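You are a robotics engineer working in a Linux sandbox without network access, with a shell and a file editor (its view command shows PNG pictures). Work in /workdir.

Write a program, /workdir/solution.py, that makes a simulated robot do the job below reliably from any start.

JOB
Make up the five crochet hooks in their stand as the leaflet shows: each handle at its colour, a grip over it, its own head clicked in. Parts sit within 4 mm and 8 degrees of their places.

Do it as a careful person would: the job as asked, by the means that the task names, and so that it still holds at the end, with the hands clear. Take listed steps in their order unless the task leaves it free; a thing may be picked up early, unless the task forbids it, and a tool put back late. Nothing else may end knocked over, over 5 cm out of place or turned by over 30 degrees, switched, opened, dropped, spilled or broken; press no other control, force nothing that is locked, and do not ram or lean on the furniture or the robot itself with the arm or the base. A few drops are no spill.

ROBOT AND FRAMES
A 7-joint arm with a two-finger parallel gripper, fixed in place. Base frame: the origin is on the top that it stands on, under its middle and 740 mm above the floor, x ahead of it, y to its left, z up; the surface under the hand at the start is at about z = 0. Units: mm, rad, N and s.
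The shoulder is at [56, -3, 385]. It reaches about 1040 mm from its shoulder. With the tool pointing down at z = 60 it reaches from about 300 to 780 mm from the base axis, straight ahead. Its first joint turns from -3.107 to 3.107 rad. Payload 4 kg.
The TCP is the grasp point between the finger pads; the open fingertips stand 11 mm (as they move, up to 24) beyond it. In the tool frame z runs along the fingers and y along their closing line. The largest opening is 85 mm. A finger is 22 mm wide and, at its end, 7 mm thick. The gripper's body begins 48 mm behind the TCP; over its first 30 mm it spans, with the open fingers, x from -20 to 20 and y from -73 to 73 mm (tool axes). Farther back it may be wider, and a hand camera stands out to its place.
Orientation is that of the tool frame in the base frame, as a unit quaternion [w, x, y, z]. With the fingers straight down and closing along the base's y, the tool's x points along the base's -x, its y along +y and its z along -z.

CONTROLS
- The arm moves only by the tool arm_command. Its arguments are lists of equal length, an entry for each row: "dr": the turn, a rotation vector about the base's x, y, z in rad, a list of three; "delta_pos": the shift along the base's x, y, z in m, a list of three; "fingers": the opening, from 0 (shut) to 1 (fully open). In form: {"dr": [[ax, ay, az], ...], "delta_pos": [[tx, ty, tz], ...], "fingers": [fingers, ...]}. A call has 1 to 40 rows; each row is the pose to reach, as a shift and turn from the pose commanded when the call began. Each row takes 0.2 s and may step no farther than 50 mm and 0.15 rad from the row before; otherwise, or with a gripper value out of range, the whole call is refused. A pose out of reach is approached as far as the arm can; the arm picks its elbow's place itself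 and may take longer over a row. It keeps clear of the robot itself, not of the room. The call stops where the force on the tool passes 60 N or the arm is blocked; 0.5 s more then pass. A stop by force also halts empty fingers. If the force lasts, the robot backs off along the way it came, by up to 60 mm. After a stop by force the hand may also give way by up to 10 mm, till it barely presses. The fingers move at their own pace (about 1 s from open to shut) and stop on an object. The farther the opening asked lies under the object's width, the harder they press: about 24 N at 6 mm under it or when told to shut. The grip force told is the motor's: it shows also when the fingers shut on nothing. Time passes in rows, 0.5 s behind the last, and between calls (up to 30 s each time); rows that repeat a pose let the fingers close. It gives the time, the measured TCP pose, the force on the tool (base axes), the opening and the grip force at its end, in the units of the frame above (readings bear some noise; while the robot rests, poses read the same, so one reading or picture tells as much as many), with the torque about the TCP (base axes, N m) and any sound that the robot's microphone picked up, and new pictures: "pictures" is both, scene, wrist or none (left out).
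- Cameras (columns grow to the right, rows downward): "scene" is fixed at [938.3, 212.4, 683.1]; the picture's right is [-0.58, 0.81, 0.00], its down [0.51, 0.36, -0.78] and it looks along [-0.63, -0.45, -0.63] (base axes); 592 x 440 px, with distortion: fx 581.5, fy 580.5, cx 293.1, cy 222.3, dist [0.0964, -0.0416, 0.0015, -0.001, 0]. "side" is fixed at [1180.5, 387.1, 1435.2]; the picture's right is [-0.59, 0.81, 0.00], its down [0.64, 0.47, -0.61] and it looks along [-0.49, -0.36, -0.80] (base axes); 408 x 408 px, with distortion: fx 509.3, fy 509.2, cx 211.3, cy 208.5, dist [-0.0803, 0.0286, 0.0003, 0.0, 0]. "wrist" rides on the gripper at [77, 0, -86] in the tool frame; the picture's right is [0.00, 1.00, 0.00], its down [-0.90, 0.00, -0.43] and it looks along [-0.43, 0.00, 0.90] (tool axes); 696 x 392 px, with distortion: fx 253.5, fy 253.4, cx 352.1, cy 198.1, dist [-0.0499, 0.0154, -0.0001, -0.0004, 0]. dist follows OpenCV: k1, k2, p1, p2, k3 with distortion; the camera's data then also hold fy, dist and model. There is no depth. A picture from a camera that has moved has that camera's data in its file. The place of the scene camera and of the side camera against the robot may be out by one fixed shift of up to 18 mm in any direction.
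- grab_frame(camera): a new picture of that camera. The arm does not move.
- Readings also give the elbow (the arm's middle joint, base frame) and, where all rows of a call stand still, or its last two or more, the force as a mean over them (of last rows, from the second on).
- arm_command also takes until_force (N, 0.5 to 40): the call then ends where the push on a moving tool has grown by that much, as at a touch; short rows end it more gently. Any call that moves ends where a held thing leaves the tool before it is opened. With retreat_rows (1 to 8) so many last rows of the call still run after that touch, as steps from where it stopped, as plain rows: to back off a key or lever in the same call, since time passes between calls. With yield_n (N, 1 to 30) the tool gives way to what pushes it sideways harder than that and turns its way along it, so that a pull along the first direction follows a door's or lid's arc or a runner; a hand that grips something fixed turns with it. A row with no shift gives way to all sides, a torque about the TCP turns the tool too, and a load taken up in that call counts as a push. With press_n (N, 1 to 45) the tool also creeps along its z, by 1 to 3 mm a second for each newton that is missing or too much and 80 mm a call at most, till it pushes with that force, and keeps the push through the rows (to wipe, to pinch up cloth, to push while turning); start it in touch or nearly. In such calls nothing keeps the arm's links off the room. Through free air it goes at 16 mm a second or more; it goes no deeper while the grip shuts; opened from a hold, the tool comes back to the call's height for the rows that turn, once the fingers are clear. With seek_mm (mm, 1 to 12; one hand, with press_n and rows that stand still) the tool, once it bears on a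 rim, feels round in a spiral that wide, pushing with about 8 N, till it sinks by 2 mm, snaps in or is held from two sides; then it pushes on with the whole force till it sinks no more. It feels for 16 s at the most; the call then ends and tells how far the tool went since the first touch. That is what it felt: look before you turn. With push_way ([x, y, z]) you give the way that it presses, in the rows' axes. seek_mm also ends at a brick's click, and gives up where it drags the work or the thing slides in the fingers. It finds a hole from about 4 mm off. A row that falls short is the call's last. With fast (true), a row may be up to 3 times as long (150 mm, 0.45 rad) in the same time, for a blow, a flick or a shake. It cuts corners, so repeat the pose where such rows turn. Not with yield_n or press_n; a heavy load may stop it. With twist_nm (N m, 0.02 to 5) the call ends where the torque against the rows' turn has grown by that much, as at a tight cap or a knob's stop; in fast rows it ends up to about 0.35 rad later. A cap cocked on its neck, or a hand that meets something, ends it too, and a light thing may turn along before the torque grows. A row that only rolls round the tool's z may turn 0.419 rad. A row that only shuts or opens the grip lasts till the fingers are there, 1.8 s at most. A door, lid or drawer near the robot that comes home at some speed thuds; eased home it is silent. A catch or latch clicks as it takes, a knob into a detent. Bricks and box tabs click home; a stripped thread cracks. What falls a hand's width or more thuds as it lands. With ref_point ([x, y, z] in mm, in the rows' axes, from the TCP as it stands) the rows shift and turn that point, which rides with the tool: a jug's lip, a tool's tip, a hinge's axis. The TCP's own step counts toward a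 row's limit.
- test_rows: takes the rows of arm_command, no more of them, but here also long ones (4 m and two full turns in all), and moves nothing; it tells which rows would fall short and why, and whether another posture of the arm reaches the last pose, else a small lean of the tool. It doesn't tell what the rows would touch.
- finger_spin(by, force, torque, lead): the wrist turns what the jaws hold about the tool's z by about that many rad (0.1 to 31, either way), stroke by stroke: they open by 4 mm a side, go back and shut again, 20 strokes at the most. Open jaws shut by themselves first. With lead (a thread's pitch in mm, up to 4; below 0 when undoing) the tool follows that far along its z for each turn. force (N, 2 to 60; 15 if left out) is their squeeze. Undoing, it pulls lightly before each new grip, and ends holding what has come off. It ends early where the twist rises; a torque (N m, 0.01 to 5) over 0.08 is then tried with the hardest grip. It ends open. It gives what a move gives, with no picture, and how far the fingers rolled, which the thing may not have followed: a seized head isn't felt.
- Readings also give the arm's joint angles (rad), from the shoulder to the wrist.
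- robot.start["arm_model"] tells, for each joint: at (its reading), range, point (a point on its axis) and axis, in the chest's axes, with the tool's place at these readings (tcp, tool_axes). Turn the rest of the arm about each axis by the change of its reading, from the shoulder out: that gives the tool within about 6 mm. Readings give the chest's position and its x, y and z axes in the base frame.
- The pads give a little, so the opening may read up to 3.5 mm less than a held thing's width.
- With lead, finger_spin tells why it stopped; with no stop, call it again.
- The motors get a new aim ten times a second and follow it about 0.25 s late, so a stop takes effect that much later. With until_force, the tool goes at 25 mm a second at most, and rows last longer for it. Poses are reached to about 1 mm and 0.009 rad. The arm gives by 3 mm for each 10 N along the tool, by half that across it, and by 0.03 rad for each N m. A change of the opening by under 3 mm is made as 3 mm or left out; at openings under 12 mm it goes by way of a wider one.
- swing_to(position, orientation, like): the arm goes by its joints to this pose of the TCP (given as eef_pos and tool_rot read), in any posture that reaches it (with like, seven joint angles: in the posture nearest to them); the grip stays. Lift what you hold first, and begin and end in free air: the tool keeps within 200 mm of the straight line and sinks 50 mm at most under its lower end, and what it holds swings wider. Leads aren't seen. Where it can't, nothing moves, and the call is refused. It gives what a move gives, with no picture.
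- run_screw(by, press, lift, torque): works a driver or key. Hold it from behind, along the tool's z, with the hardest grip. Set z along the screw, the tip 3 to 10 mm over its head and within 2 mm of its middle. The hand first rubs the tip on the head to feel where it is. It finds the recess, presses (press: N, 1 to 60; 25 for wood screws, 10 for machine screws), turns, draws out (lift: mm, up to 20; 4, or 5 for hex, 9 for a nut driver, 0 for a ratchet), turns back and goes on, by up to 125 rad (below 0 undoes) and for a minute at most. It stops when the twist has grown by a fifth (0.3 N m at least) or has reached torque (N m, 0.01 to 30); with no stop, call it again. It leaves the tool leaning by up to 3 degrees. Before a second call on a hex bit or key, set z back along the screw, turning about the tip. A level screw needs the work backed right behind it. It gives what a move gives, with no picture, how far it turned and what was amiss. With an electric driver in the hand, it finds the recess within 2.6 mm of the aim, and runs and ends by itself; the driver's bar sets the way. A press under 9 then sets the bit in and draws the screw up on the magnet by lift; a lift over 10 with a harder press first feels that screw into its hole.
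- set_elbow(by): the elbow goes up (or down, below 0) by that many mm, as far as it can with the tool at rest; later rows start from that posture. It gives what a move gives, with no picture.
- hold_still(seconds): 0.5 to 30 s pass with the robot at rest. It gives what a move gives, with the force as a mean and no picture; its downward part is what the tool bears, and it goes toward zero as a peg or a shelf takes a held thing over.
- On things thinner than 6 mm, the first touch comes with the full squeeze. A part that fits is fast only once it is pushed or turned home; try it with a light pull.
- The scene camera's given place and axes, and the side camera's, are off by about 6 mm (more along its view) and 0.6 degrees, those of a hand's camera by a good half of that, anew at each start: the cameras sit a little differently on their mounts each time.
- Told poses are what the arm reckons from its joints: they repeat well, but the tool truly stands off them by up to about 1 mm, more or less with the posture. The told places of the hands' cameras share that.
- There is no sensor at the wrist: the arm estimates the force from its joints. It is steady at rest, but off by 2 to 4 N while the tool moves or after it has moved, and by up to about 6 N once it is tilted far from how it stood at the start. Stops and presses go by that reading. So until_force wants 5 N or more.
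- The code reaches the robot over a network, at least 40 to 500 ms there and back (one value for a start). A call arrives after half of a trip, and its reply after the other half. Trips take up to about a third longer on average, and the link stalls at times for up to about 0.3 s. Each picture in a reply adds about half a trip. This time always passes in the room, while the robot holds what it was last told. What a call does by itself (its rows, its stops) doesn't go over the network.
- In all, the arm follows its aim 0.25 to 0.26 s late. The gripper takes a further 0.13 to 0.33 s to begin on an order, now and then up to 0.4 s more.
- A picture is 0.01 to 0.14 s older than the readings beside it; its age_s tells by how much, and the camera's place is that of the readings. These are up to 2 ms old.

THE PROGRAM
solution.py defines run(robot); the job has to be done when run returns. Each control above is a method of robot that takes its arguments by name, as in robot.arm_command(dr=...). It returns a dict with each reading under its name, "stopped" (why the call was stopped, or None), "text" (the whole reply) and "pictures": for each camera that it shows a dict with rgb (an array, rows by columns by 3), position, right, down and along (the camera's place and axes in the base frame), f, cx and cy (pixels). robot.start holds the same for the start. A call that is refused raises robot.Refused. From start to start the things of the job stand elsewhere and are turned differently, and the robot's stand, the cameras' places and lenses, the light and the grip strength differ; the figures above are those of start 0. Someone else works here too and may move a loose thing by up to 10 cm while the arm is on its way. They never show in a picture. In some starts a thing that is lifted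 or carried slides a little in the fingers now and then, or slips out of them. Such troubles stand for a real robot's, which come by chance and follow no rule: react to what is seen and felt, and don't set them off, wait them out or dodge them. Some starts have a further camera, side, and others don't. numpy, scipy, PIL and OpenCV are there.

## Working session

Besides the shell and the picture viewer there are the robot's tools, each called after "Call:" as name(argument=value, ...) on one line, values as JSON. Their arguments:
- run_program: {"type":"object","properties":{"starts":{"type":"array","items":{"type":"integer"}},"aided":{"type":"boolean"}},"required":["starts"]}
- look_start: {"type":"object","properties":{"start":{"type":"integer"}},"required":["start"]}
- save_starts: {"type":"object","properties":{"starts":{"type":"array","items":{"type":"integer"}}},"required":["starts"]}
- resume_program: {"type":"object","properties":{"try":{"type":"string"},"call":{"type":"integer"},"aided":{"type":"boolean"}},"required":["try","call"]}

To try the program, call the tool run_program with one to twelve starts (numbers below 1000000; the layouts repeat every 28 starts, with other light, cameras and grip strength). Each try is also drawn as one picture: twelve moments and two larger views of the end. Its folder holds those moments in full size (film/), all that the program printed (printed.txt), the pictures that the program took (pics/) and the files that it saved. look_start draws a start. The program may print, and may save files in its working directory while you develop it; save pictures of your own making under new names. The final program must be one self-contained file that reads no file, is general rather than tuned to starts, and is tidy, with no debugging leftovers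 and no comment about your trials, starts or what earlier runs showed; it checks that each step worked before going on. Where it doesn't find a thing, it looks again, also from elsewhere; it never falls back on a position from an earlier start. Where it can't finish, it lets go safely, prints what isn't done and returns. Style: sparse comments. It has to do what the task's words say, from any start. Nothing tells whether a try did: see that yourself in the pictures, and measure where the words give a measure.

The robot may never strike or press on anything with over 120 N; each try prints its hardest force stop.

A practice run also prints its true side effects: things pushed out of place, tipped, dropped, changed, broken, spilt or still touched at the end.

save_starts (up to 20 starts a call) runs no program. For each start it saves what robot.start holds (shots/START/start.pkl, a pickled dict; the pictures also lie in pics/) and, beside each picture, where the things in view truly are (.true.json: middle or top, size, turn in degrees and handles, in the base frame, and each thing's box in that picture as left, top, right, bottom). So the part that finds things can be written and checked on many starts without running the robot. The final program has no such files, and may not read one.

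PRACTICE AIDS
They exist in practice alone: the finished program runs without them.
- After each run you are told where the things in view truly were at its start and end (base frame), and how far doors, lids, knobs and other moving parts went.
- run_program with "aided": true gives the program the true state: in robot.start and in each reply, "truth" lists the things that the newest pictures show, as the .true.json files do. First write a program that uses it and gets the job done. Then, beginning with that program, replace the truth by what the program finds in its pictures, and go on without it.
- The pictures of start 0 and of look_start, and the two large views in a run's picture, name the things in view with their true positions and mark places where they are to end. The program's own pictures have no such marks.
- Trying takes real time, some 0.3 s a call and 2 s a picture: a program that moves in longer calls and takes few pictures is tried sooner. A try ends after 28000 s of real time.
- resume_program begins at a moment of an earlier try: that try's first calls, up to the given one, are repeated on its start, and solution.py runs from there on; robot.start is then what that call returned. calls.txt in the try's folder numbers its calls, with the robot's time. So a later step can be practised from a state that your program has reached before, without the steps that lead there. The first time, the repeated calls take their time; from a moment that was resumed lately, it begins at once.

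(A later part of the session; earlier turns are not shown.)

```bash
cd /workdir && cat src/d_job.py
```

```text
# ---------------------------------------------------------------- the job

LOOKOUT, PAD, TOO_COSTLY = 310.0, 6.0, 12.0
# Per kind: the foot's height in its rack, in the finished hook and when only dropped into it, how deep it goes in,
# the opening that holds it, and the likeness that needs no nearer look.
# A grip that is squeezed flat won't go over a handle.
KINDS = dict(handle=dict(racked=6, fitted=12, dropped=12, depth=22, hold=0, sure=0.5),
             grip=dict(racked=0, fitted=58.3, dropped=58.3, depth=39.7, hold=18, sure=0.42),
             head=dict(racked=10, fitted=86, dropped=93.3, depth=12, hold=0, sure=0.6))
# Ways to come at a part: the fingers' skew to a lying part, their play round it, and what that costs.
# A handle or grip that is taken askew turns straight as the fingers close; a round head does not.
STYLES = ((0, 16, 0), (0, 7, 1.5), (0.3, 22, 1.5), (-0.3, 22, 1.5), (0.6, 34, 3), (-0.6, 34, 3))
# The levels at which a fallen part may rest, and whether it stands there.
FALLS = (((0, 7, 14, RACK_TOP), False), ((STAND[2],), False), ((0, RACK_TOP, STAND[2]), True))
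# Where to try next after a miss, from the measured place: ahead of the hand and to its side.
TRIES = ((0, 0), (0, 0), (2, 0), (-2, 0), (0, 1.6), (0, -1.6), (4, 0), (-4, 0), (6, 0), (-6, 0))


def slant(frames):
    """The cost of holding the tool away from straight down."""
    angle = np.arccos(np.clip(-frames[..., 2, 2], -1, 1))
    return angle + 0.9 * angle ** 2


class Job:
    def __init__(self, robot):
        self.arm, self.fix = Arm(robot), np.zeros(6)
        self.stand = self.leaflet = self.view = None
        self.held, self.taken_at, self.setbacks = None, None, 0
        self.racks, self.fitted, self.loose, self.ruled_out, self.failed_grasps = {}, set(), [], [], []

    # ---- what is where

    def in_hook(self, kind, k, colour=None, state="fitted"):
        foot = at(carry(self.stand, HOLES)[k], KINDS[kind][state])
        return Part(kind, colour or ("black" if kind == "grip" else COLOURS[k]), foot, sunk=STAND[2] - foot[2] + 1)

    def open_hooks(self, kind):
        """The hooks that are ready for a part of this kind."""
        under = list(itertools.takewhile(kind.__ne__, KINDS))
        return [k for k in range(5) if (kind, k) not in self.fitted and all((u, k) in self.fitted for u in under)]

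    def parts(self, but_at=None):
        """The known parts, but for those at a place."""
        parts = self.loose + [self.in_hook(*key) for key in self.fitted]
        return [part for part in parts if but_at is None or level_distance(part.middle, but_at) > 6]

    def boxes(self):
        return list(self.racks.values()) + ([] if self.stand is None else [(*self.stand, *STAND)])

    def wedge(self):
        return [] if self.leaflet is None else [leaflet_wedge(self.leaflet)]

    def room(self, but_at=None):
        posts = [post for part in self.parts(but_at) for post in part.posts()
                 if but_at is None or level_distance(post, but_at) < 170]
        return Room(posts, self.boxes(), self.leaflet)

    def balls(self, gap):
        balls = hand_balls(gap)
        return balls if self.held is None else np.r_[balls, self.held.balls()]

    def hidden(self, view, parts, point=None):
        """The pixels in which the hand, what it holds or other things may hide what is at a point, or the stand."""
        solids = []
        if point is not None:
            parts = [p for p in parts if level_distance(p.middle, view.place) < level_distance(point, view.place) + 5]
            solids = [block(*box) for box in self.boxes()] + self.wedge()
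            solids = [solid for solid in solids if view.may_hide(solid, point)]
        if self.held is not None:
            parts = parts + [self.held.moved(*view.tool())]
        return np.maximum(view.hand_mask(), view.masked(solids + [solid for p in parts for solid in p.solids()], 2))

    # ---- looking round

    def look(self, p=None, frame=None):
        down = p is not None and p[2] < self.arm.p[2] - 5
        if self.arm.move(p, frame, picture=True, **(dict(until_force=12) if down else {})):
            raise Trouble("the hand was stopped on its way")
        self.view = View(self.arm.reply["pictures"]["wrist"], self.fix, self.arm.gap)
        keepview(self)  # DEV
        return self.view

    def look_from(self, xy, z, heading):
        """A picture from the handiest pose near the one asked for."""
        shoulder = self.arm.model.shoulder
        out = at(xy, 0) - at(shoulder, 0)
        aim = at(shoulder + unit(out) * np.clip(np.linalg.norm(out), 300, 680), z)
        inward, swerve = grid(span(120, 20), span(0.6, 0.15)).T
        places, frames = aim - inward[:, None] * unit(out), tool_frame(heading + swerve, 0 * swerve)
        room, balls = self.room(), self.balls(self.arm.opening)
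        if self.stand is not None and self.racks:
            room.boxes.append((*self.stand, 115, 12, 160))
        cost = self.arm.strain(places, frames, [0]) + abs(inward) / 40 + 3 * abs(swerve)
        cost[room.clearance(balls, places, frames) < 12] = np.inf
        for k in np.argsort(cost)[:3]:
            if np.isfinite(cost[k]):
                try:
                    self.arm.travel(places[k], frames[k], room, balls)
                    return [self.look()]
                except Trouble as trouble:
                    log("look_from", trouble)  # DEV
        return []

    def stand_axes(self):
        """Along the stand away from the robot, across it away from the leaflet, and the latter's heading."""
        along = about(2, self.stand[2])[:, 0]
        along = along * np.sign(along @ (at(self.stand, 0) - self.arm.model.shoulder))
        across = np.cross(UP, along)
        if self.leaflet is not None and across @ about(2, self.leaflet[2])[:, 1] > 0:
            across = -across
        return along, across, np.arctan2(across[1], across[0])

    def spot_stand(self, views):
        """Finds the stand roughly, leaving out its drawings on the leaflet once that is known."""
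        found = [find_stand(view, np.maximum(view.hand_mask(), view.masked(self.wedge(), 0))) for view in views]
        found = [f for f in found if f[1] > 0.33 and (self.stand is None or level_distance(f[0], self.stand) < 160)]
        if found:
            self.stand = max(found, key=lambda f: f[1])[0]
        return bool(found)

    def find_stand_again(self):
        views = self.look_at(self.stand)
        if not self.spot_stand(views):
            views += self.tour()
            if not self.spot_stand(views):
                raise Trouble("the stand is nowhere to be seen")
        self.stand = fit_stand(views, self.stand, [self.hidden(view, self.parts()) for view in views])[0]
        log("stand again", self.stand)  # DEV

    def begin(self):
        """Finds the stand and the leaflet, learns how the hand's camera sits, and finds the parts."""
        arm = self.arm
        first = [View(picture, gap=arm.gap if name == "wrist" else None) for name, picture in arm.reply["pictures"].items()]
        arm.opening = 0
        arm.move(at(arm.p, max(arm.p[2], LOOKOUT)))
        ahead = arm.model.bearing(arm.p)
        for bearing in ahead + np.array([0, 0.8, -0.8, 1.6, -1.6, 2.4, -2.4, np.pi]):
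            if self.spot_stand(first):
                break
            first += self.look_from(arm.model.shoulder + 520 * about(2, bearing)[:, 0], LOOKOUT + 60, bearing)
        if self.stand is None:
            raise Trouble("the stand is nowhere to be seen")
        leaflet, score = find_leaflet(first, leaflet_guesses(self.stand))
        self.leaflet = leaflet if score > 0.3 else None
        views = self.tour()
        if not self.spot_stand(views):
            raise Trouble("the stand is nowhere to be seen")
        self.fix, self.stand, _ = calibrate(views, self.stand)
        self.spot_leaflet(views)
        heading = self.stand_axes()[2]
        for z, swerve in ((190, np.pi), (190, np.pi / 2), (190, 0), (140, 0)):
            views += self.look_from(self.stand, z, heading + swerve)
        self.fix, self.stand, share = calibrate(views, self.stand)
        log("calibrated", self.fix[:3], np.degrees(self.fix[3:]), share, self.stand, self.leaflet)  # DEV
        self.take_stock(views)

    def look_round(self, near=None):
        """Finds everything anew, with a nearer look at one place."""
        self.arm.opening = self.arm.opening if self.held else 0
        views = self.tour()
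        if self.spot_stand(views):
            self.stand = fit_stand(views, self.stand, [self.hidden(v, self.parts()) for v in views])[0]
        if near is not None:
            views += self.look_at(near)
        self.check_hooks(views)
        self.take_stock(views)

    def look_at(self, xy, heights=(230, LOOKOUT)):
        """Pictures of a place from two sides, each from the first of the heights that is free."""
        headings = self.stand_axes()[2] + np.array([np.pi, 0])
        return [view for heading in headings
                for view in next(filter(None, (self.look_from(xy, z, heading) for z in heights)), [])]

    def tour(self):
        along, across, heading = self.stand_axes()
        stops = ((0, 0, 0), (170, 110, 0), (-170, 110, np.pi), (0, 0, np.pi))
        views = [view for u, v, swerve in stops
                 for view in self.look_from(at(self.stand, 0) + u * along + v * across, LOOKOUT, heading + swerve)]
        if not views:
            raise Trouble("the hand's camera can't be brought over the stand")
        return views

    def spot_leaflet(self, views):
        guesses = leaflet_guesses(self.stand)
        if self.leaflet is not None:
            views = views + self.look_from(carry(self.leaflet, [(0, -20, 0)])[0], LOOKOUT, self.leaflet[2] + np.pi / 2)
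            guesses = self.leaflet + grid(span(30, 10), span(30, 10), span(0.08, 0.04))
        leaflet, score = find_leaflet(views, guesses)
        log("leaflet", self.leaflet, leaflet, score)  # DEV
        if score > 0.4:
            self.leaflet = leaflet

    def search(self, kind, colour, views, count, levels, standing):
        """The best places for a part that stands or lies at one of some levels, over all the top round the stand."""
        part = Part(kind, colour, (0, 0, 0))
        solids = [solid for other in self.parts() for solid in other.solids()] + self.wedge()
        if max(levels) < STAND[2]:
            solids.append(block(*self.stand, *STAND))
        elif colour in COLOURS:
            solids.append(carry(self.stand, LABELS[COLOURS.index(colour)] + grid([-19, 19], [-10, 10], [0])))
        masks = [np.maximum(view.hand_mask(), view.masked(solids, 0)) for view in views]
        if standing:
            height, axes, spread = part.centre, UP[None], (4, 4, 0.01, 0.01, 0.01)
        else:
            height, spread = part.radius, (3, 4, 4, 0.15, 0.15)
            axes = about(2, np.arange(0, np.pi if kind == "grip" else 2 * np.pi, np.pi / 12))[..., 0]
        places = grid(span(600, 4), span(600, 4), np.add(levels, height))
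        places = places[np.hypot(*places.T[:2]) < 600] + at(self.stand, 0)
        free = self.room().clearance(POINT, places)
        found = [fit_part(guess, views, masks, spread, (3, 2, 2))
                 for guess in candidates(part, places[(free > 3) & (free < height + 16)], axes, views, masks, count + 4)]
        found = [(share * best_shift(guess, views, masks, 0)[1], guess) for guess, share in found]
        log("search", kind, colour, levels, standing, [(round(float(s), 2), p.middle.round().tolist()) for s, p in found if s > 0.2])  # DEV
        return sorted(found, key=lambda f: -f[0])

    def examine(self, part):
        """A fallen part's pose from near pictures, or None where they don't show it."""
        views = self.look_at(part.middle, (130, 190, 230, LOOKOUT))
        masks = [self.hidden(view, self.parts(), part.middle) for view in views]
        found, score = fit_fallen(part, views, masks) if views else (part, 0)
        log("examine", part, "share %.2f score %.2f" % (score, score), found.middle, found.axis)  # DEV
        for view, mask in zip(views, masks): show(self, view, found, mask)  # DEV
        if score > 0.2:
            return found
        self.ruled_out.append(part.middle)
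        return None

    def wanted(self):
        """The parts that are neither fitted nor found, as (kind, colour, how many)."""
        known = [(part.kind, part.colour) for part in self.parts()]
        needs = [(kind, colour, 1) for kind in ("handle", "head") for colour in COLOURS] + [("grip", "black", 5)]
        return [(kind, colour, n - known.count((kind, colour))) for kind, colour, n in needs
                if n > known.count((kind, colour))]

    def take_stock(self, views):
        """Finds the loose parts; while some are missing, looks from farther round the stand."""
        along, across, heading = self.stand_axes()
        farther = [(-300, -60), (300, -60), (-150, 280), (250, 280), (-450, 120), (450, 120), (0, -120)]
        self.loose, self.ruled_out = [], []
        while True:
            self.find_loose(views)
            if not self.wanted() or not farther:
                return
            u, v = farther.pop(0)
            place = at(self.stand, 0) + u * along + v * across
            views = views + self.look_from(place, LOOKOUT, heading + np.pi * (v < 0))

    def find_loose(self, views):
        """Looks for the wanted parts as they were laid out, then in the hooks, then wherever they may have fallen."""
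        doubtful = []
        for kind, colour, count in self.wanted():
            for score, part in self.search(kind, colour, views, count, [KINDS[kind]["racked"]], True)[:count]:
                if score > KINDS[kind]["sure"] and self.may_be_racked(part):
                    self.loose.append(part)
                else:
                    doubtful.append((score, part))
            self.note_rack(kind)
        for kind, colour, count in self.wanted():
            dropped = [self.in_hook(kind, k, colour, "dropped") for k in self.open_hooks(kind)]
            self.loose += [part for part in dropped if self.shows(part, views) > 0.5][:count]
        for kind, colour, count in self.wanted():
            found = [f for f in doubtful if (f[1].kind, f[1].colour) == (kind, colour)]
            found += [f for fall in FALLS for f in self.search(kind, colour, views, count, *fall)]
            guesses = [part for score, part in sorted(found, key=lambda f: -f[0]) if score > (0.25 if kind == "grip" else 0.16)
                       and all(np.linalg.norm(part.middle - place) > 6 for place in self.ruled_out)]
            for guess in guesses[:count + 2]:
                if count and all(np.linalg.norm(guess.middle - part.middle) > 15 for part in self.loose):
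                    part = self.examine(guess)
                    self.loose += [part] if part else []
                    count -= bool(part)
            self.note_rack(kind)
        log("missing", self.wanted())  # DEV
< truncated lines 276-463 >
... - carry(self.stand, HOLES)).max() > 4:
            return False
        self.stand = pose
        return True

    def see_seat(self, view, kind, k):
        """Where the part's foot has to go, from the handle that takes it; or None."""
        seat, handle = self.in_hook(kind, k).foot, self.in_hook("handle", k)
        if kind == "handle":
            return seat
        others = self.parts(seat)
        if kind == "grip":
            handle = self.close_in(handle, view, others, 4.5)
        else:
            grip = self.close_in(self.in_hook("grip", k), view, others, 4.5)
            top = handle.point(handle.top) if grip is None else grip.point(grip.top)
            guess = Part("handle", handle.colour, at(top, handle.foot[2]), sunk=84)
            mask = self.hidden(view, others, top)
            handle, share = fit_part(guess, [view], [mask], (1.5, 1.5, 0.1, 0.001, 0.001))
            log("top share %.2f" % share, handle.point(86) - top)  # DEV
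            show(self, view, handle, mask)  # DEV
            handle = handle if share > 0.3 else grip and guess
        log("handle top at", handle and handle.point(86) - seat)  # DEV
        return handle and at(handle.point(handle.top), seat[2])

    def viewpoint(self, mouth, frame):
        """A place near the opening from which the held part doesn't hide it."""
        ring, over = circle(0, 9)[:, 0] + mouth, mouth - frame @ self.held.foot
        ahead = unit(np.cross(frame[:, 1], UP))
        room, balls, best = self.room(mouth), self.balls(self.arm.gap), []
        for rise, aside in grid((24, 36, 50), (0, 15, -15, 30, -30, 45, -45)):
            p = over + rise * UP + aside * ahead
            view = self.view.imagined(p, frame, self.fix, self.arm.gap)
            covered = sample(self.hidden(view, []), view.project(ring), 1.0).mean()
            tight = room.clearance(balls, p, frame) < 6 or np.isinf(self.arm.strain(p[None], frame[None], [0])[0])
            best.append((100 * covered + 0.3 * rise + 0.4 * abs(aside) + 1000 * tight, len(best), p))
        return min(best)[2]

    def line_up(self, k):
        """Brings the held part over its place and measures both; gives the TCP's pose with the part seated."""
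        arm, kind = self.arm, self.held.kind
        for just_seen in (False, True):
            frames, costs = self.placings(self.held, k)
            if np.isinf(costs.min()):
                raise Trouble(f"there is no way to fit {self.held} as it is held")
            frame = frames[np.argmin(costs + 0.15 * (3 - np.sum(frames * arm.frame, (1, 2))))]
            mouth = self.in_hook(kind, k).point(KINDS[kind]["depth"])
            near = self.viewpoint(mouth, frame)
            high = at(near, max(near[2] + 20, 125 - (frame @ self.held.foot)[2]))
            if level_distance(arm.p, near) > 55 or np.sum(frame * arm.frame) < 2.9:
                arm.travel(high, frame, self.room(), self.balls(arm.gap))
            self.check_grasp()
            if self.see_stand(self.look(at(high, max(high[2], arm.p[2])), frame)) or just_seen:
                break
            self.find_stand_again()
        first, view = self.view, self.look(near)
        self.see_held([first, view])
        self.see_stand(view)
        seat = self.see_seat(view, kind, k)
        if seat is None:
            raise Trouble(f"the {COLOURS[k]} handle is not in its place")
        frame = upright(UP, frame[:, 1]) @ self.held.frame.T
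        return seat - frame @ self.held.foot, frame

    def push(self, p, force):
        """Goes down to p; tells how far the tool stays above it."""
        self.arm.move(p, step=2, rest=2, until_force=force)
        return self.arm.here[2] - p[2]

    def insert(self, p, frame):
        """One try to put the held part in, with the TCP at p; tells whether it went in."""
        arm, kind = self.arm, self.held.kind
        depth = KINDS[kind]["depth"]
        arm.move(at(p, max(arm.p[2], p[2] + depth + 5)), frame)
        if arm.move(p + (depth + 5) * UP, rest=1, until_force=10):
            return False
        lag = self.push(p + (depth - dict(handle=6, grip=7, head=4)[kind]) * UP, 12)
        log("ENTER", kind, "lag %.1f" % lag)  # DEV
        if lag > dict(handle=2.7, grip=1.6, head=2.7)[kind] and not self.clicked():
            return False
        if kind == "head":
            self.click(p)
            return True
        # A grip that has missed is pushed up through the light hold without much force.
        if kind == "grip" and self.see_held([self.look()]) > 3.5:
            return False
        short = self.push(p - 2 * UP, 14) - 2
        log("HOME", kind, "short %.1f" % short)  # DEV
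        return short < depth / 2

    def clicked(self):
        return "snap" in self.arm.heard

    def click(self, p):
        """Pushes a head on until it clicks. The arm gives way, so it is sent beyond p."""
        for beyond in (7, 11, 15, 19):
            if not self.clicked():
                self.push(p - beyond * UP, 30)
                log("HOME head", "short %.1f" % (self.arm.here[2] - p[2]), self.arm.heard)  # DEV

    def fit(self, k):
        """Puts the part that was just taken into hook k, and lets go of it."""
        arm, kind = self.arm, self.held.kind
        part, foot = self.in_hook(kind, k), self.held.moved(arm.p, arm.frame).foot
        arm.heard = ""
        # A head whose pin is in already would pull the whole hook out if it were lifted.
        if kind == "head" and level_distance(foot, part.foot) < 4 and foot[2] < KINDS[kind]["dropped"] + 3:
            p = arm.p + (part.foot[2] - foot[2]) * UP
            self.click(p)
        else:
            self.lift()
            p = self.bring_in(k)
        arm.move(at(p, arm.here[2] + 0.5))
        self.let_go()
        if kind == "head" and not self.clicked():
            raise Trouble(f"{part} has not clicked in")
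        self.fitted.add((kind, k))
        found = self.close_in(part, self.look(arm.p + 50 * UP), self.parts(part.foot), 3)
        log("FITTED", kind, k, found and found.middle - part.middle)  # DEV
        if found is None or level_distance(found.middle, part.middle) > 4:
            raise Trouble(f"{part} does not show in its place")
        self.failed_grasps.pop()

    def bring_in(self, k):
        """Tries at and round the measured place until the held part goes in; gives the TCP's place for that."""
        arm, kind = self.arm, self.held.kind
        for aside in TRIES[:4] if kind == "grip" else TRIES:
            p, frame = self.line_up(k)
            p = p + upright(UP, frame[:, 1]) @ at(aside, 0)
            if self.insert(p, frame):
                return p
            self.check_grasp()
            log("MISS", kind, k)  # DEV
            arm.move(at(p, max(arm.here[2], p[2] + KINDS[kind]["depth"]) + 12), step=10)
        raise Trouble(f"{self.held} does not go into its place")

    def let_go(self):
        self.arm.fingers(self.held.width + 11)
        self.held = None
        self.arm.move(self.arm.p + 20 * UP, step=10)

    def put_back(self):
        """Sets what the hand holds down where it was taken, or else as low as can be where it is."""
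        arm, (p, frame) = self.arm, self.taken_at
        try:
            arm.travel(p + 120 * UP, frame, self.room(), self.balls(arm.gap))
        except Trouble:
            way = arm.p - np.arange(0, arm.p[2] + 100, 2)[:, None] * UP
            p = way[np.argmax(self.room().clearance(self.balls(arm.gap), way, arm.frame) < 2)]
        arm.move(p, rest=1, until_force=8)
        self.let_go()
        arm.move(arm.p + 100 * UP)

    def back_off(self):
        arm = self.arm
        if self.held is not None and not self.holding():
            self.held = None
        if self.held is None and arm.opening < 20:
            arm.fingers(max(arm.gap + 10, 20))
        arm.move(at(arm.p, max(arm.p[2], min(arm.p[2] + 130, 260))), step=20)
        if self.held is not None:
            self.put_back()

    # ---- freeing a part that can't be taken as it lies

    def set_aside(self, ways, k):
        """Takes a part in any way and lays it down in the open, to be taken anew; tells where."""
        self.take(ways)
        self.lift()
        arm, room, options = self.arm, self.room(), []
        spots = carry(self.stand, grid(span(260, 20), span(100, 20), [15]))
        scope = np.minimum(room.clearance(POINT, spots, floor=-100), 70) - 0.1 * abs(np.hypot(*spots.T[:2]) - 500)
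        for _ in range(4):
            spot = spots[scope.argmax()]
            scope[np.linalg.norm(spots - spot, axis=1) < 70] = -np.inf
            for frame in about(2, np.arange(0, 2 * np.pi, np.pi / 6)) @ arm.frame:
                part = self.held.moved(np.zeros(3), frame)
                part = part.moved(at(spot - part.middle, 0.5 - np.min(part.balls() @ (0, 0, 1, -1))))
                p = self.grasp_point(part, frame)
                cost = self.cost(p[None], frame[None], hand_balls(arm.gap, 11), room, (0, 60, 120))[0]
                if np.isfinite(cost) and room.clearance(part.balls(), np.zeros(3), floor=-100) > 5:
                    options += [(cost + way[0], p, frame) for way in self.grasps(part.taken_by(0), k)[:1]]
        if options:
            self.taken_at = min(options, key=lambda option: option[0])[1:]
        log("ASIDE", self.held, len(options), self.taken_at[0], min([o[0] for o in options] + [99]))  # DEV
        self.put_back()
        return self.taken_at[0]

    def ways_out(self, part):
        """The ways along and across a lying part, each with how far it has to go to be taken; the nearest first."""
        room, balls = self.room(part.middle), part.balls()
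        ways = dict(enumerate(directions(0, np.arctan2(part.axis[1], part.axis[0]) + np.arange(4) * np.pi / 2)))
        for distance in range(10, 200, 10):
            for n, way in list(ways.items()):
                if room.clearance(balls, distance * way + 2 * UP) < -2:
                    del ways[n]
                elif self.any_grasps(part.moved(distance * way)):
                    yield ways.pop(n), distance

    @staticmethod
    def shoves(part, way, distance):
        """Strokes of the shut fingertips that push a part from behind, as their starts, tool frames and shifts."""
        heading, tilt, aside = grid(np.arctan2(way[1], way[0]) + np.arange(4) * np.pi / 2, span(0.84, 0.14), span(7, 3.5)).T
        frames, side = tool_frame(heading, tilt), np.cross(UP, way)
        along = abs(way @ part.axis) > 0.5
        rear = min((part.point(h) - part.middle) @ way for h in (0, BULK[part.kind][-1][1])) if along else -part.radius
        facing = way @ frames
        back = abs(facing) @ (11, 7.5, 0) + 4 + 2 * part.radius * np.maximum(-facing[:, 2], 0) / np.cos(tilt)
        tips = np.c_[rear - back, aside, 3.5 - part.radius + 11 * abs(np.sin(tilt))] @ np.array([way, side, UP])
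        return part.middle + tips - tip_reach(0) * frames[..., 2], frames, np.tile(min(distance + 14, 70) * way, (len(tilt), 1))

    @staticmethod
    def rolls(part, way):
        """The like, for strokes that press on a part and roll it."""
        heading, tilt, lead = grid(np.arctan2(way[1], way[0]) + np.array([0, np.pi]), span(0.42, 0.07), range(-7, 9, 3)).T
        frames = tool_frame(heading, tilt)
        down = frames[..., 2]
        ahead = unit(way - (down @ way)[:, None] * down)
        starts = part.point(20) - (part.radius + tip_reach(0)) * down - lead[:, None] * ahead
        return starts - 2.5 * UP, frames, (lead[:, None] + 10) * (way + ahead)

    def stroke(self, part):
        """The best stroke that brings a lying part nearer to the open, or None."""
        room, balls, options = self.room(part.middle), hand_balls(0), []
        for way, distance in self.ways_out(part):
            for starts, frames, shifts in [self.shoves(part, way, distance), self.rolls(part, way)][:1 + (abs(way @ part.axis) < 0.5)]:
                cost = np.max([self.cost(starts + share * shifts, frames, balls, room, (0, 60)) for share in np.linspace(0, 1, 5)], 0)
                cost += slant(frames) + 0.5 * distance / np.linalg.norm(shifts, axis=1) + 0.03 * distance
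                options += [(cost[n], starts[n], frames[n], shifts[n]) for n in [cost.argmin()] if np.isfinite(cost[n])]
        return min(options, key=lambda option: option[0])[1:] if options else None

    def nudge(self, part):
        """Moves a lying part toward the open; tells about where it is then."""
        arm, stroke = self.arm, None if part.stands else self.stroke(part)
        log("ROLL", part, part.middle, part.axis, stroke and (stroke[0], stroke[2], np.degrees(np.arcsin(stroke[1][2, 0]))))  # DEV
        if stroke is None:
            raise Trouble(f"{part} can't be got at")
        start, frame, shift = stroke
        arm.opening = 0
        arm.travel(start + 100 * UP, frame, self.room(), self.balls(0))
        if arm.move(start + 9 * UP, rest=1, until_force=12):
            raise Trouble(f"the hand met something on its way to {part}")
        self.push(start, 9)
        arm.move(arm.p + shift, step=3, rest=2, until_force=14)
        arm.move(arm.p + 100 * UP)
        self.loose.remove(part)
        return part.middle + shift / 2

    # ---- all of it

    def missing(self):
        return [(kind, k) for kind in KINDS for k in range(5) if (kind, k) not in self.fitted]

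    def advance(self, kind):
        """Fits the part of a kind that is easiest to take, or else frees one; tells whether one was fitted."""
        parts = list(self.next_parts(kind))
        if not parts:
            raise Trouble(f"a {kind} is nowhere to be seen")
        options = [(ways, k) for part, k in parts if (ways := self.grasps(part, k))]
        if options:
            ways, k = min(options, key=lambda option: option[0][0][0])
            self.take(ways)
            self.fit(k)
            return True
        part, k = parts[self.setbacks % len(parts)]
        ways = self.any_grasps(part)
        place = self.set_aside(ways, k) if ways else self.nudge(part)
        self.find_loose(self.look_at(place) or self.tour())
        return False

    def work(self):
        self.begin()
        for _ in range(120):
            if not self.missing():
                self.look_round()
            if not self.missing() or self.setbacks >= 24:
                return
            self.arm.lost_at = None
            try:
                self.setbacks = 0 if self.advance(self.missing()[0][0]) else self.setbacks + 1
            except Trouble as trouble:
                log("TROUBLE", trouble)  # DEV
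                self.setbacks += 3
                near = self.arm.here if self.arm.lost_at is None else self.arm.lost_at
                self.back_off()
                self.look_round(near)


def run(robot):
    job = Job(robot)
    try:
        job.work()
    except (Trouble, robot.Refused) as trouble:
        print("Stopped:", trouble)
        job.back_off()
    for kind, k in job.missing():
        print(f"Not done: the {kind} of the {COLOURS[k]} hook.")
```

```bash
cd /workdir && sed -n 276,464p src/d_job.py
```

```text
    def may_be_racked(self, part):
        if part.kind not in self.racks:
            return True
        x, y, yaw, *half, _ = self.racks[part.kind]
        return (abs((part.foot - (x, y, 0)) @ about(2, yaw))[:2] < np.subtract(half, 14)).all()

    def note_rack(self, kind):
        xy = np.array([part.foot[:2] for part in self.loose if part.kind == kind and part.stands])
        if kind != "grip" and len(xy) == 5:
            _, sizes, ways = np.linalg.svd(xy - xy.mean(0))
            if sizes[1] < 6:
                self.racks[kind] = (*xy.mean(0), np.arctan2(ways[0, 1], ways[0, 0]), 125, 26, RACK_TOP)

    def shows(self, part, views):
        """How well the pictures show a part in a hook."""
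        score = best_shift(part, views, [self.hidden(view, self.parts(part.foot), part.middle) for view in views], 3)[1]
        log("check", part, part.foot, "%.2f" % score)  # DEV
        return score

    def check_hooks(self, views):
        """Forgets, from the top down, the fitted parts that the pictures don't show in their places."""
        for k in range(5):
            for kind in [kind for kind in reversed(KINDS) if (kind, k) in self.fitted]:
                if self.shows(self.in_hook(kind, k), views) > 0.3:
                    break
                self.fitted.remove((kind, k))

    # ---- taking a part

    def cost(self, places, frames, balls, room, rises):
        cost = self.arm.strain(places, frames, rises)
        open_ = np.flatnonzero(np.isfinite(cost))
        if len(open_):
            free = room.clearance(balls, places[open_], frames[open_])
            cost[open_] += np.where(free > 2, 4 * ramp(free, 7, 2) + ramp(free, 25, 5) ** 2, np.inf)
        return cost

    def grasp_point(self, part, frames):
        """Where the TCP goes to take a part, for an array of tool frames.

        The fingertips stay clear of the part's lower end, which has to go into its place, and of what it lies on.
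        """
        def extent(way):
            return PAD * (frames[..., 2] @ way) + 11 * abs(frames[..., 0] @ way) + 1.5

        lowest = -np.inf if part.grasp else part.profile[0, 0]
        point = part.point(np.maximum(part.grasp_height, lowest + extent(-part.axis))[..., None])
        rise = 0 if part.stands else np.maximum(extent(-UP) - np.minimum(part.radius, point[..., 2]), 0)[..., None]
        return point + rise * UP - (tip_reach(part.width) - PAD) * frames[..., 2]

    def placings(self, held, k):
        """The tool frames that hold a part upright over its hook, and what each costs."""
        frames = about(2, np.arange(0, 2 * np.pi, np.pi / 24)) @ held.frame.T
        foot = self.in_hook(held.kind, k).foot
        balls = hand_balls(held.width, 10)
        return frames, self.cost(foot - frames @ held.foot, frames, balls, self.room(foot), (0, 45, 90))

    def grasps(self, part, k=None):
        """The ways to take a part, and to fit it to hook k, cheapest first, as (cost, part, tool frame, opening)."""
        room, onward, ways = self.room(part.middle), {}, []
        ends = [part] if part.stands or part.kind != "grip" else [part, part.pointing(-part.axis).taken_by(part.grasp)]
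        square = part.stands or (part.kind == "head" and k is not None)
        for (skew, play, extra), end in itertools.product(STYLES[:2] if square else STYLES, ends):
            if any(way[0] < extra + 1.5 for way in ways):
                break
            headings = np.arange(0, 2 * np.pi, np.pi / 24 if part.stands else np.pi)
            headings += 0 if part.stands else np.arctan2(end.axis[1], end.axis[0]) + skew
            frames = tool_frame(*grid(headings, np.radians(span(66, 6))).T)
            places = self.grasp_point(end, frames)
            cost = self.cost(places, frames, hand_balls(part.width, play), room, (0, 60, 120)) + slant(frames) + extra
            for middle, frame in self.failed_grasps:
                if np.linalg.norm(middle - part.middle) < 8:
                    cost += 1 + 1.5 * ramp(np.sum(frames * frame, (1, 2)), 2, 3)
            for n in np.flatnonzero(cost < cost.min() + 5):
                axis = frames[n].T @ end.axis
                key = round(np.arctan2(axis[0], axis[2]), 1)
                if key not in onward:
                    held = self.in_hand(end, places[n], frames[n])
                    camera_under = held.axis[0] < -0.6
                    onward[key] = 0 if k is None else self.placings(held, k)[1].min() + slant(held.frame) + camera_under
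                ways.append((cost[n] + onward[key], end, frames[n], part.width + play))
        return sorted((way for way in ways if way[0] < TOO_COSTLY), key=lambda way: way[0])[:30:3]

    def any_grasps(self, part):
        """The ways to take a part by any place, cheapest first."""
        ways = []
        for grasp in range(1 if part.stands else len(SHAPES[part.kind]["grasps"])):
            ways += [(cost + 0.3 * grasp, *rest) for cost, *rest in self.grasps(part.taken_by(grasp))]
        return sorted(ways, key=lambda way: way[0])

    @staticmethod
    def in_hand(part, p, frame):
        """A part as the closed fingers will hold it, in the tool frame."""
        axis = unit(frame.T @ part.axis * (1, 0, 1))
        foot = frame.T @ (part.point(part.grasp_height) - p) * (1, 0, 1) - part.grasp_height * axis
        return Part(part.kind, part.colour, foot, upright(axis, np.array([0, 1.0, 0])), grasp=part.grasp)

    def close_in(self, part, view, others, radius):
        """A part's place anew from a near picture, or None where it isn't about there."""
        mask = self.hidden(view, others, part.middle)
        shift, score = best_shift(part, [view], [mask], radius)
        lean = 0.015 if part.kind == "handle" else 0.003
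        spread = (3, 3, 0.2, lean, lean) if part.stands else (0.3, 3, 3, 0.1, 0.01)
        found, share = max((fit_part(guess, [view], [mask], spread, (6, 4, 3, 2, 2)) for guess in (part, part.moved(shift))),
                           key=lambda f: f[1])
        log("close_in", part, "score %.2f share %.2f" % (score, share), found.middle - part.middle, np.degrees(found.axis[:2]))  # DEV
        show(self, view, found, mask)  # DEV
        return found if min(score, share) > 0.15 and score * share > 0.1 else None

    def next_parts(self, kind):
        """The loose parts of a kind that can be fitted now, each with its hook."""
        for part in self.loose:
            hooks = [k for k in self.open_hooks(kind) if part.kind == kind and part.colour in ("black", COLOURS[k])]
            if hooks:
                yield part, min(hooks, key=lambda k: level_distance(self.in_hook(kind, k).foot, part.foot))

    def take(self, ways):
        """Closes the fingers on a part, in the first of the ways that is in reach."""
        arm = self.arm
        for cost, part, frame, opening in ways:
            try:
                arm.travel(self.grasp_point(part, frame) + 120 * UP, frame, self.room(), self.balls(arm.opening))
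            except Trouble as trouble:
                log("no way", trouble)  # DEV
                continue
            log("GRASP", part, part.grasp or "", part.middle, "cost %.2f tilt %.0f opening %.0f" % (cost, np.degrees(np.arcsin(frame[2, 0])), opening))  # DEV
            if arm.can_reach(self.grasp_point(part, frame)):
                break
        else:
            raise Trouble(f"{part} is out of reach")
        self.failed_grasps.append((part.middle, frame))
        arm.opening = opening
        others, found = self.parts(part.middle), part
        for rise, radius in ((120, 18), (40, 6)):
            found = self.close_in(found, self.look(self.grasp_point(found, frame) + rise * UP), others, radius)
            if found is None:
                raise Trouble(f"{part} is no longer where it was")
        p = self.grasp_point(found, frame)
        if arm.move(p, rest=1, until_force=12):
            raise Trouble(f"the hand met something on its way to {part}")
        for _ in range(3):
            arm.fingers(KINDS[part.kind]["hold"])
            arm.move(rest=2)
            log("closed", arm.gap, arm.reply["gripper_force"])  # DEV
            if arm.gap < part.width + 1 or arm.reply["gripper_force"] > 2:
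                break
            arm.fingers(opening - 3)
        if arm.gap > part.width + (6 if part.kind == "handle" else 2):
            arm.fingers(opening)
            raise Trouble(f"the fingers did not close well on {part}")
        self.loose = [other for other in self.loose if other in others]
        self.held, self.taken_at, arm.lost_at = self.in_hand(found, p, frame), (p, frame), None
        self.check_grasp()

    def lift(self):
        self.arm.move(self.arm.p + 25 * UP, step=8)
        self.arm.move(self.arm.p + 95 * UP)
        self.check_grasp()

    def holding(self):
        if self.held.kind == "grip":
            return self.arm.reply["gripper_force"] > 1.2 or self.arm.gap > KINDS["grip"]["hold"] + 0.6
        return self.arm.gap > self.held.width - 5

    def check_grasp(self):
        if not self.holding():
            part, self.held = self.held, None
            raise Trouble(f"{part} is not in the hand")

    # ---- fitting a part

    def see_held(self, views):
        """Follows the held part where it has slid in the fingers; tells how far up that was."""
        self.check_grasp()
        slid = slide(self.held, views)
        self.held = self.held.moved(slid * self.held.axis)
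        return slid

    def see_stand(self, view):
        """Follows a small shift of the stand in a near picture; tells whether it can be where it was."""
        hidden = self.hidden(view, self.parts())
        pose, share = fit_stand([view], self.stand, [hidden])
        in_sight, agreeing = labels_seen(view, pose, hidden)
        log("stand", "labels %.2f share %.2f sight %.2f" % (agreeing, share, in_sight), (pose - self.stand) * (1, 1, 57.3))  # DEV
        if in_sight < 0.15:
            return True
        if share < 0.5 or agreeing < 0.35 or abs(carry(pose, HOLES) - carry(self.stand, HOLES)).max() > 4:
            return False
```

```bash
cd /workdir && cat src/c_move.py; cat exp5.py; cat dl2.py
```

```text
# ---------------------------------------------------------------- moving

class Trouble(Exception):
    """A step did not work."""


POINT = np.zeros((1, 4))
ROBOT_POSTS, ROBOT_PLATE = [(60, 0, 52, 460), (-50, 175, 45, 1500)], (15, 45, 0, 106, 172, 101)


class Room:
    """What the hand must keep off: the top, posts (x, y, radius, top), boxes (pose, half sizes, top), the leaflet,
    any wall behind it and whatever stands far to its sides."""

    def __init__(self, posts, boxes, leaflet):
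        self.posts, self.boxes, self.leaflet = ROBOT_POSTS + posts, [ROBOT_PLATE] + boxes, leaflet

    def clearance(self, balls, p, frame=np.eye(3), floor=0):
        """The least distance of the balls from all that, for arrays of tool poses."""
        points = (balls[:, :3] @ np.swapaxes(frame, -1, -2) + p[..., None, :]).astype(np.float32)
        x, y, z = np.moveaxis(points, -1, 0)

        def beyond(aside, above):
            return np.hypot(np.maximum(aside, 0), np.maximum(above, 0)) + np.minimum(np.maximum(aside, above), 0)

        def local(cx, cy, yaw):
            c, s = np.float32(np.cos(yaw)), np.float32(np.sin(yaw))
            return (x - cx) * c + (y - cy) * s, (y - cy) * c - (x - cx) * s

        least = z - floor
        for cx, cy, radius, top in np.array(self.posts, np.float32):
            least = np.minimum(least, beyond(np.hypot(x - cx, y - cy) - radius, z - top))
        for cx, cy, yaw, half_u, half_v, top in np.array(self.boxes, np.float32):
            u, v = local(cx, cy, yaw)
            least = np.minimum(least, beyond(beyond(abs(u) - half_u, abs(v) - half_v), z - top))
        if self.leaflet is not None:
            u, v = local(*np.float32(self.leaflet))
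            wedge = np.maximum(np.maximum(z * np.sin(LEAN) - v * np.cos(LEAN), v - 200), z - LEAFLET[1] * np.cos(LEAN))
            aside = abs(u) - LEAFLET[0] / 2
            wall = 200 - 0.45 * np.maximum(aside, 0) - v
            least = np.min([least, beyond(aside, wedge) - 6, wall, beyond(480 - aside, z - 265)], 0)
        return (least - balls[:, 3]).min(-1)


class Arm:
    """The robot's controls, by absolute poses. p and frame are the pose last commanded."""

    def __init__(self, robot):
        self.robot, self.reply, self.model = robot, robot.start, Kinematics(robot.start)
        self.opening, self.lost_at, self.heard = 85.0, None, ""
        self.resync()

    @property
    def here(self):
        return np.array(self.reply["eef_pos"], float)

    @property
    def joints(self):
        return np.array(self.reply["joint angles"], float)

    @property
    def gap(self):
        return self.reply["finger_gap"]

    def resync(self):
        w, x, y, z = self.reply["tool_rot"]
        self.p, self.frame = self.here, Rotation.from_quat([x, y, z, w]).as_matrix()

    def interrupted(self, p, frame):
        """Notes how a move to a pose ended; tells whether it was only cut short by a change in the grasp."""
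        stopped = self.reply["stopped"] or ""
        self.p, self.frame = p, frame
        self.heard += str(self.reply.get("heard") or "")
        if stopped or np.linalg.norm(self.here - p) > 12 + np.linalg.norm(self.reply["force"]):
            self.resync()
        if "left the tool" in stopped:
            self.lost_at = self.here
        return "left the tool" in stopped

    def rows(self, p, frame, step, rest):
        shift, spin = p - self.p, Rotation.from_matrix(frame @ self.frame.T).as_rotvec()
        count = int(max(np.linalg.norm(shift) / step, np.linalg.norm(spin) / 0.12)) + 1
        shares = np.minimum(np.arange(1, count + rest + 1) / count, 1)[:, None]
        return dict(dr=(shares * spin).tolist(), delta_pos=(shares * shift / 1000).tolist(),
                    fingers=[self.opening / 85] * len(shares))

    def move(self, p=None, frame=None, step=40, rest=0, picture=False, **options):
        """A straight move; tells whether it met something."""
        p = self.p if p is None else np.array(p, float)
        frame = self.frame if frame is None else frame
        for _ in range(3):
            self.reply = self.robot.arm_command(**self.rows(p, frame, step, rest + 2 * picture),
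                                                pictures="wrist" if picture else "none", **options)
            trace("move", p.round(1), options, self.reply)  # DEV
            if not self.interrupted(p, frame):
                return bool(self.reply["stopped"])
        return False

    def can_reach(self, p):
        return "fall short" not in self.robot.test_rows(**self.rows(p, self.frame, 40, 0))["text"]

    def fingers(self, opening):
        self.opening = opening
        self.move()

    def posture(self, p, frame):
        """The joint angles for a pose, with the wrist as it is now where that has room; or None."""
        options = [self.model.inverse(p, frame, flip) for flip in (False, True)]
        options = [(abs(q - self.joints).max() + 3 * (abs(q[4]) > 2) + 10 * max(0, 0.15 - margin), k, q)
                   for k, (q, margin) in enumerate(options) if margin > 0.01]
        return min(options)[2] if options else None

    def swing(self, p, frame, q):
        """Goes straight in the joints, in legs that are short enough for the arm to take."""
        legs = int(abs(q - self.joints)[:6].max() / 0.9) + 1
        stops = [(p, frame, q)] + [(*self.model.forward(q), q) for q in np.linspace(q, self.joints, legs + 1)[1:-1]]
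        for _ in range(30):
            p, frame, q = stops[-1]
            x, y, z, w = Rotation.from_matrix(frame).as_quat()
            try:
                self.reply = self.robot.swing_to(position=p.tolist(), orientation=[w, x, y, z], like=q.tolist())
            except self.robot.Refused:
                log("refused", p, self.joints, q)  # DEV
                if abs(q - self.joints).max() < 0.15:
                    break
                halfway = (q + self.joints) / 2
                stops.append((*self.model.forward(halfway), halfway))
                continue
            trace("swing", p.round(1), q.round(2), self.reply)  # DEV
            if self.interrupted(p, frame):
                continue
            if self.reply["stopped"] or np.linalg.norm(self.here - p) > 12:
                break
            stops.pop()
            if not stops:
                return
        raise Trouble("the arm did not get to where it was sent")

    def way_is_clear(self, stops, room, balls, least):
        way = np.concatenate([np.linspace(a, b, 4 + int(abs(b - a).max() / 0.06)) for a, b in zip(stops, stops[1:])])
        free = room.clearance(balls, *self.model.forward(way))
        return free.min() >= min(18, free[-1] - 1, max(free[0] - 1, least))

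    def detours(self, then):
        """Postures by which to go to another one with the arm drawn in or turned aside, the shortest way first."""
        now, limits = self.joints, self.model.limits
        changes = grid(span(0.9, 0.3), [0, -0.3, -0.6], [0], span(0.4, 0.4), span(0.5, 0.5), span(0.5, 0.5), [0])
        stops = (now + then) / 2 + changes * np.r_[np.ones(4), (then - now)[4:]]
        stops = stops[(stops[:, 1] > 0) & (stops > limits[:, 0] + 0.1).all(1) & (stops < limits[:, 1] - 0.1).all(1)]
        return stops[np.argsort(np.linalg.norm(stops - now, axis=1) + np.linalg.norm(stops - then, axis=1))]

    def travel(self, p, frame, room, balls):
        """Goes to a pose by the joints, rising first and going round as far as it takes for the way to be clear."""
        for floor in np.arange(0, 300, 45) + min(p[2], self.p[2]):
            goal = at(p, max(p[2], floor))
            if self.posture(goal, frame) is None:
                break
            if self.p[2] < floor - 1:
                self.move(at(self.p, floor))
            then = self.posture(goal, frame)
            for by in [[]] + ([[q] for q in self.detours(then)] if floor > 280 else []):
                if self.way_is_clear([self.joints, *by, then], room, balls, -np.inf if floor > 280 else 10):
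                    for q in by:
                        log("detour", self.joints, q, then)  # DEV
                        self.swing(*self.model.forward(q), q)
                    self.swing(goal, frame, then)
                    if goal[2] > p[2]:
                        self.move(p)
                    return
        raise Trouble("the arm finds no way there")

    def strain(self, p, frames, rises):
        """What it costs the arm to hold these poses and to go straight up from them; infinite where it can't."""
        best = np.full(len(p), np.inf)
        for flip in (False, True):
            q, margin = self.model.inverse(p + np.array(rises)[:, None, None] * UP, frames, flip)
            margin, bend = margin.min(0), abs(q[..., 5]).min(0)
            swivel = np.ptp(q[..., [4, 6]], axis=0).max(-1)
            cost = (2 * ramp(margin, 0.35, 0.05) ** 2 + 2 * ramp(bend, 0.5, 0.15) ** 2 + swivel
                    + 0.06 * abs(q[-1] - self.joints).max(-1) + 0.5 * ramp(abs(q[0, :, 4]), 1, 2))
            best = np.minimum(best, np.where((margin > 0.05) & (bend > 0.15) & (swivel < 1), cost, np.inf))
        return best
# own faults: open the fingers in mid-carry
_rng = [None]
_dropped, _given_up = set(), set()
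P_DROP = dict(handle=0.7, grip=0.6, head=0.8)
_stage = {}
def _truth(job, kind, colour):
    name = 'rubber grip' if kind == 'grip' else f'{colour} hook {kind}'
    return [(t['centre'], t['yaw'], t['tilt'], t['foot_top_z']) for t in job.arm.reply.get('truth') or [] if t['name'] == name and (t['tilt'] > 5 or kind != 'grip')]
_examine = Job.examine
def _examine2(self, part):
    found = _examine(self, part)
    log('TRUTH', _truth(self, part.kind, part.colour), found and (found.point(dict(handle=43, grip=19.5, head=34)[part.kind]).round(1), np.degrees([np.arctan2(found.axis[1], found.axis[0]), np.arccos(found.axis[2])]).round()))
    return found
Job.examine = _examine2
_fit = Job.bring_in
class Again(Exception): pass
def _tight(job, k):
    rng, room, held = _rng[0], job.room(), job.held
    goal, boxes = job.in_hook(held.kind, k).foot, job.boxes()
    for _ in range(400):
        cx, cy, a, hu, hv, top = boxes[rng.integers(len(boxes))]
        on = rng.random() < 0.04
        u, side = rng.uniform(-hu - 20, hu + 20), rng.choice([-1, 1])
        yaw = a + (rng.normal(0, 0.15) if rng.random() < 0.6 else rng.uniform(0, 3.14)) + np.pi * rng.integers(2)
        f = Part(held.kind, held.colour, (0, 0, 0)).pointing(directions(0, yaw))
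        for v in ([side * rng.uniform(0, 26)] if on else side * np.arange(hv, hv + 70, 1.5)):
            g = f.moved(carry((cx, cy, a), [(u, v, on * top + f.radius + 0.3)])[0] - f.middle)
            if room.clearance(g.balls(), np.zeros(3)) > -0.2: break
        else: continue
        if level_distance(g.middle, goal) > 260 or (on and abs(u) > hu - 20): continue
        for way in (0, np.pi):
            frame = about(2, way + np.arctan2(g.axis[1], g.axis[0]) - np.arctan2(*(job.arm.frame @ held.axis)[1::-1])) @ job.arm.frame
            if (frame @ held.axis) @ g.axis < 0 and held.kind != 'grip': continue
            for rise in range(1, 42, 4):
                p = g.middle + rise * UP - frame @ held.middle
                if np.isfinite(job.arm.strain(p[None], frame[None], (0, 120))[0]) and room.clearance(hand_balls(held.width, 5), p, frame) > 2.5:
                    job.loose.append(g); direct = job.grasps(g, k); job.loose.pop()
                    if not direct: return p, frame, g
                    break
def _fit2(self, k):
    arm, rng, kind = self.arm, _rng[0], self.held.kind
    key = (kind, k if kind != 'grip' else len(self.fitted))
    stage = _stage.setdefault(key, 0 if rng.random() < P_DROP[kind] else 2)
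    if stage == 0:
        _stage[key] = 1
        room = self.room()
        spots = carry(self.stand, grid(span(300, 20), span(300, 20), [15]))
        scope = np.minimum(room.clearance(POINT, spots, floor=-100), 130) - 0.1 * abs(np.hypot(*spots.T[:2]) - 500) - 0.05 * np.hypot(*(spots - at(self.stand, 0)).T[:2])
        spot = spots[scope.argmax()]
        for h in np.roll([1.57, -1.57, 1.2, -1.2, 1.9, -1.9], k):
            frame = tool_frame(arm.model.bearing(spot) + h, -0.85 if kind == 'grip' else -0.5) @ about(1, np.arctan2(self.held.axis[0], -self.held.axis[2]) * 0.7)
            try:
                arm.travel(at(spot, 170), frame, room, self.balls(arm.gap)); break
            except Trouble: pass
        arm.move(at(spot, 1 - room.clearance(self.balls(arm.gap), at(spot, -100), arm.frame) - 100 + 3), until_force=10)
        arm.fingers(self.held.width + 14); self.held = None
        arm.move(at(spot, 150))
        self.failed_grasps.pop()
        self.find_loose(self.look_at(spot))
        raise Again()
    if stage == 1:
        _stage[key] = 2
        t = abs((arm.frame @ self.held.axis)[2]) < 0.3 and _tight(self, k)
        if t:
            p, frame, g = t
            arm.travel(p + 120 * UP, frame, self.room(), self.balls(arm.gap))
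            arm.move(p, until_force=10)
            log('DROP', self.held, g.middle.round(), 'from %.0f' % (self.held.moved(p, frame).middle[2]))
            arm.fingers(self.held.width + 5); self.held = None
            arm.move(p + 120 * UP); self.failed_grasps.pop()
            raise Trouble('laid')
    return _fit(self, k)
Job.bring_in = _fit2
_missing, _wanted, _open = Job.missing, Job.wanted, Job.open_hooks
Job.missing = lambda self: [m for m in _missing(self) if m not in _given_up]
Job.open_hooks = lambda self, kind: [k for k in _open(self, kind) if (kind, k) not in _given_up]
def _wanted2(self):
    gone = [(kind, 'black' if kind == 'grip' else COLOURS[k]) for kind, k in _given_up]
    return [(kind, c, n - gone.count((kind, c))) for kind, c, n in _wanted(self) if n > gone.count((kind, c))]
Job.wanted = _wanted2
def _state(self):
    return dict(loose=[(p.kind, p.colour, p.foot, p.frame, p.sunk) for p in self.loose], fitted=self.fitted, racks=self.racks, stand=self.stand, leaflet=self.leaflet, start={k: v for k, v in self.arm.robot.start.items() if k != 'pictures'})
_next = Job.next_parts
def _next2(self, kind):
    parts = list(_next(self, kind))
    fallen = [(p, k) for p, k in parts if not p.stands or abs(p.foot[2] - KINDS[kind]['racked']) > 3]
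    return fallen or parts
Job.next_parts = _next2
def _work2(self):
    _rng[0] = np.random.default_rng(int(self.arm.reply['pictures']['wrist']['rgb'].sum()) % 100000)
    self.begin()
    while self.missing():
        kind, self.arm.lost_at = self.missing()[0][0], None
        if self.setbacks >= 10 or (self.setbacks >= 4 and self.wanted()):
            parts = self.next_parts(kind)
            k0 = parts[0][1] if parts else self.missing()[0][1]
            if kind != 'grip' and self.wanted(): k0 = COLOURS.index(self.wanted()[0][1]) if self.wanted()[0][0] == kind else k0
            log('GIVEUP', kind, k0, [(str(p), p.middle.round().tolist(), p.axis.round(2).tolist()) for p, _ in parts])
            keep('giveup_%s%d' % (kind, k0), _state(self))
            for later in list(KINDS)[list(KINDS).index(kind):]:
                _given_up.add((later, k0))
            self.setbacks = 0
            continue
        try:
            self.setbacks = 0 if self.advance(kind) else self.setbacks + 1
            if not self.setbacks: log('DONE', kind)
        except Again:
            pass
        except Trouble as trouble:
            log('TROUBLE', trouble)
            self.setbacks += 2
            near = self.arm.here if self.arm.lost_at is None else self.arm.lost_at
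            self.back_off()
            self.look_round(near)
            keep('state%03d' % _N[0], _state(self))
Job.work = _work2
"""very compact drop stories"""
import sys,re
for r in sys.argv[1:]:
    print('==',r); on=False; out=[]
    for l in open(f'/workdir/runs/{r}/log.txt'):
        l=re.sub(r'np.float64|array|the ','',l); w=l.split()
        if not w: continue
        num=lambda s:' '.join('%d'%float(x) for x in re.findall(r'-?\d+\.?\d*',s))
        if w[0]=='DROP' or (w[0]=='TROUBLE' and not on):
            if out: print(' '.join(out))
            out=[' '.join(w[:3])+' '+num(l.split(']')[0]) if w[0]=='DROP' else l.strip()]; on=True
        elif not on: continue
        elif w[0]=='examine': out.append('E%s(%s)'%(re.search(r'score (\S+)',l)[1][1:],num(l.split('[')[1])))
        elif w[0]=='GRASP': m=re.match(r'GRASP \w+ \w+ (\d?).*cost (\d+).*tilt (\S+) opening (\d+)',l); out.append('G%s[c%s t%s o%s]'%m.groups())
        elif w[0]=='TROUBLE' and w[1]!='laid': out.append('!'+' '.join(w[-4:])+'!')
        elif w[0] in('ROLL','ASIDE','MISS','detour','refused'): out.append(w[0]+('0' if w[0]=='ASIDE' and w[3]=='0' else ''))
        elif w[0] in('DONE','GIVEUP'): out.append(w[0]); on=False
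    if out: print(' '.join(out))
```

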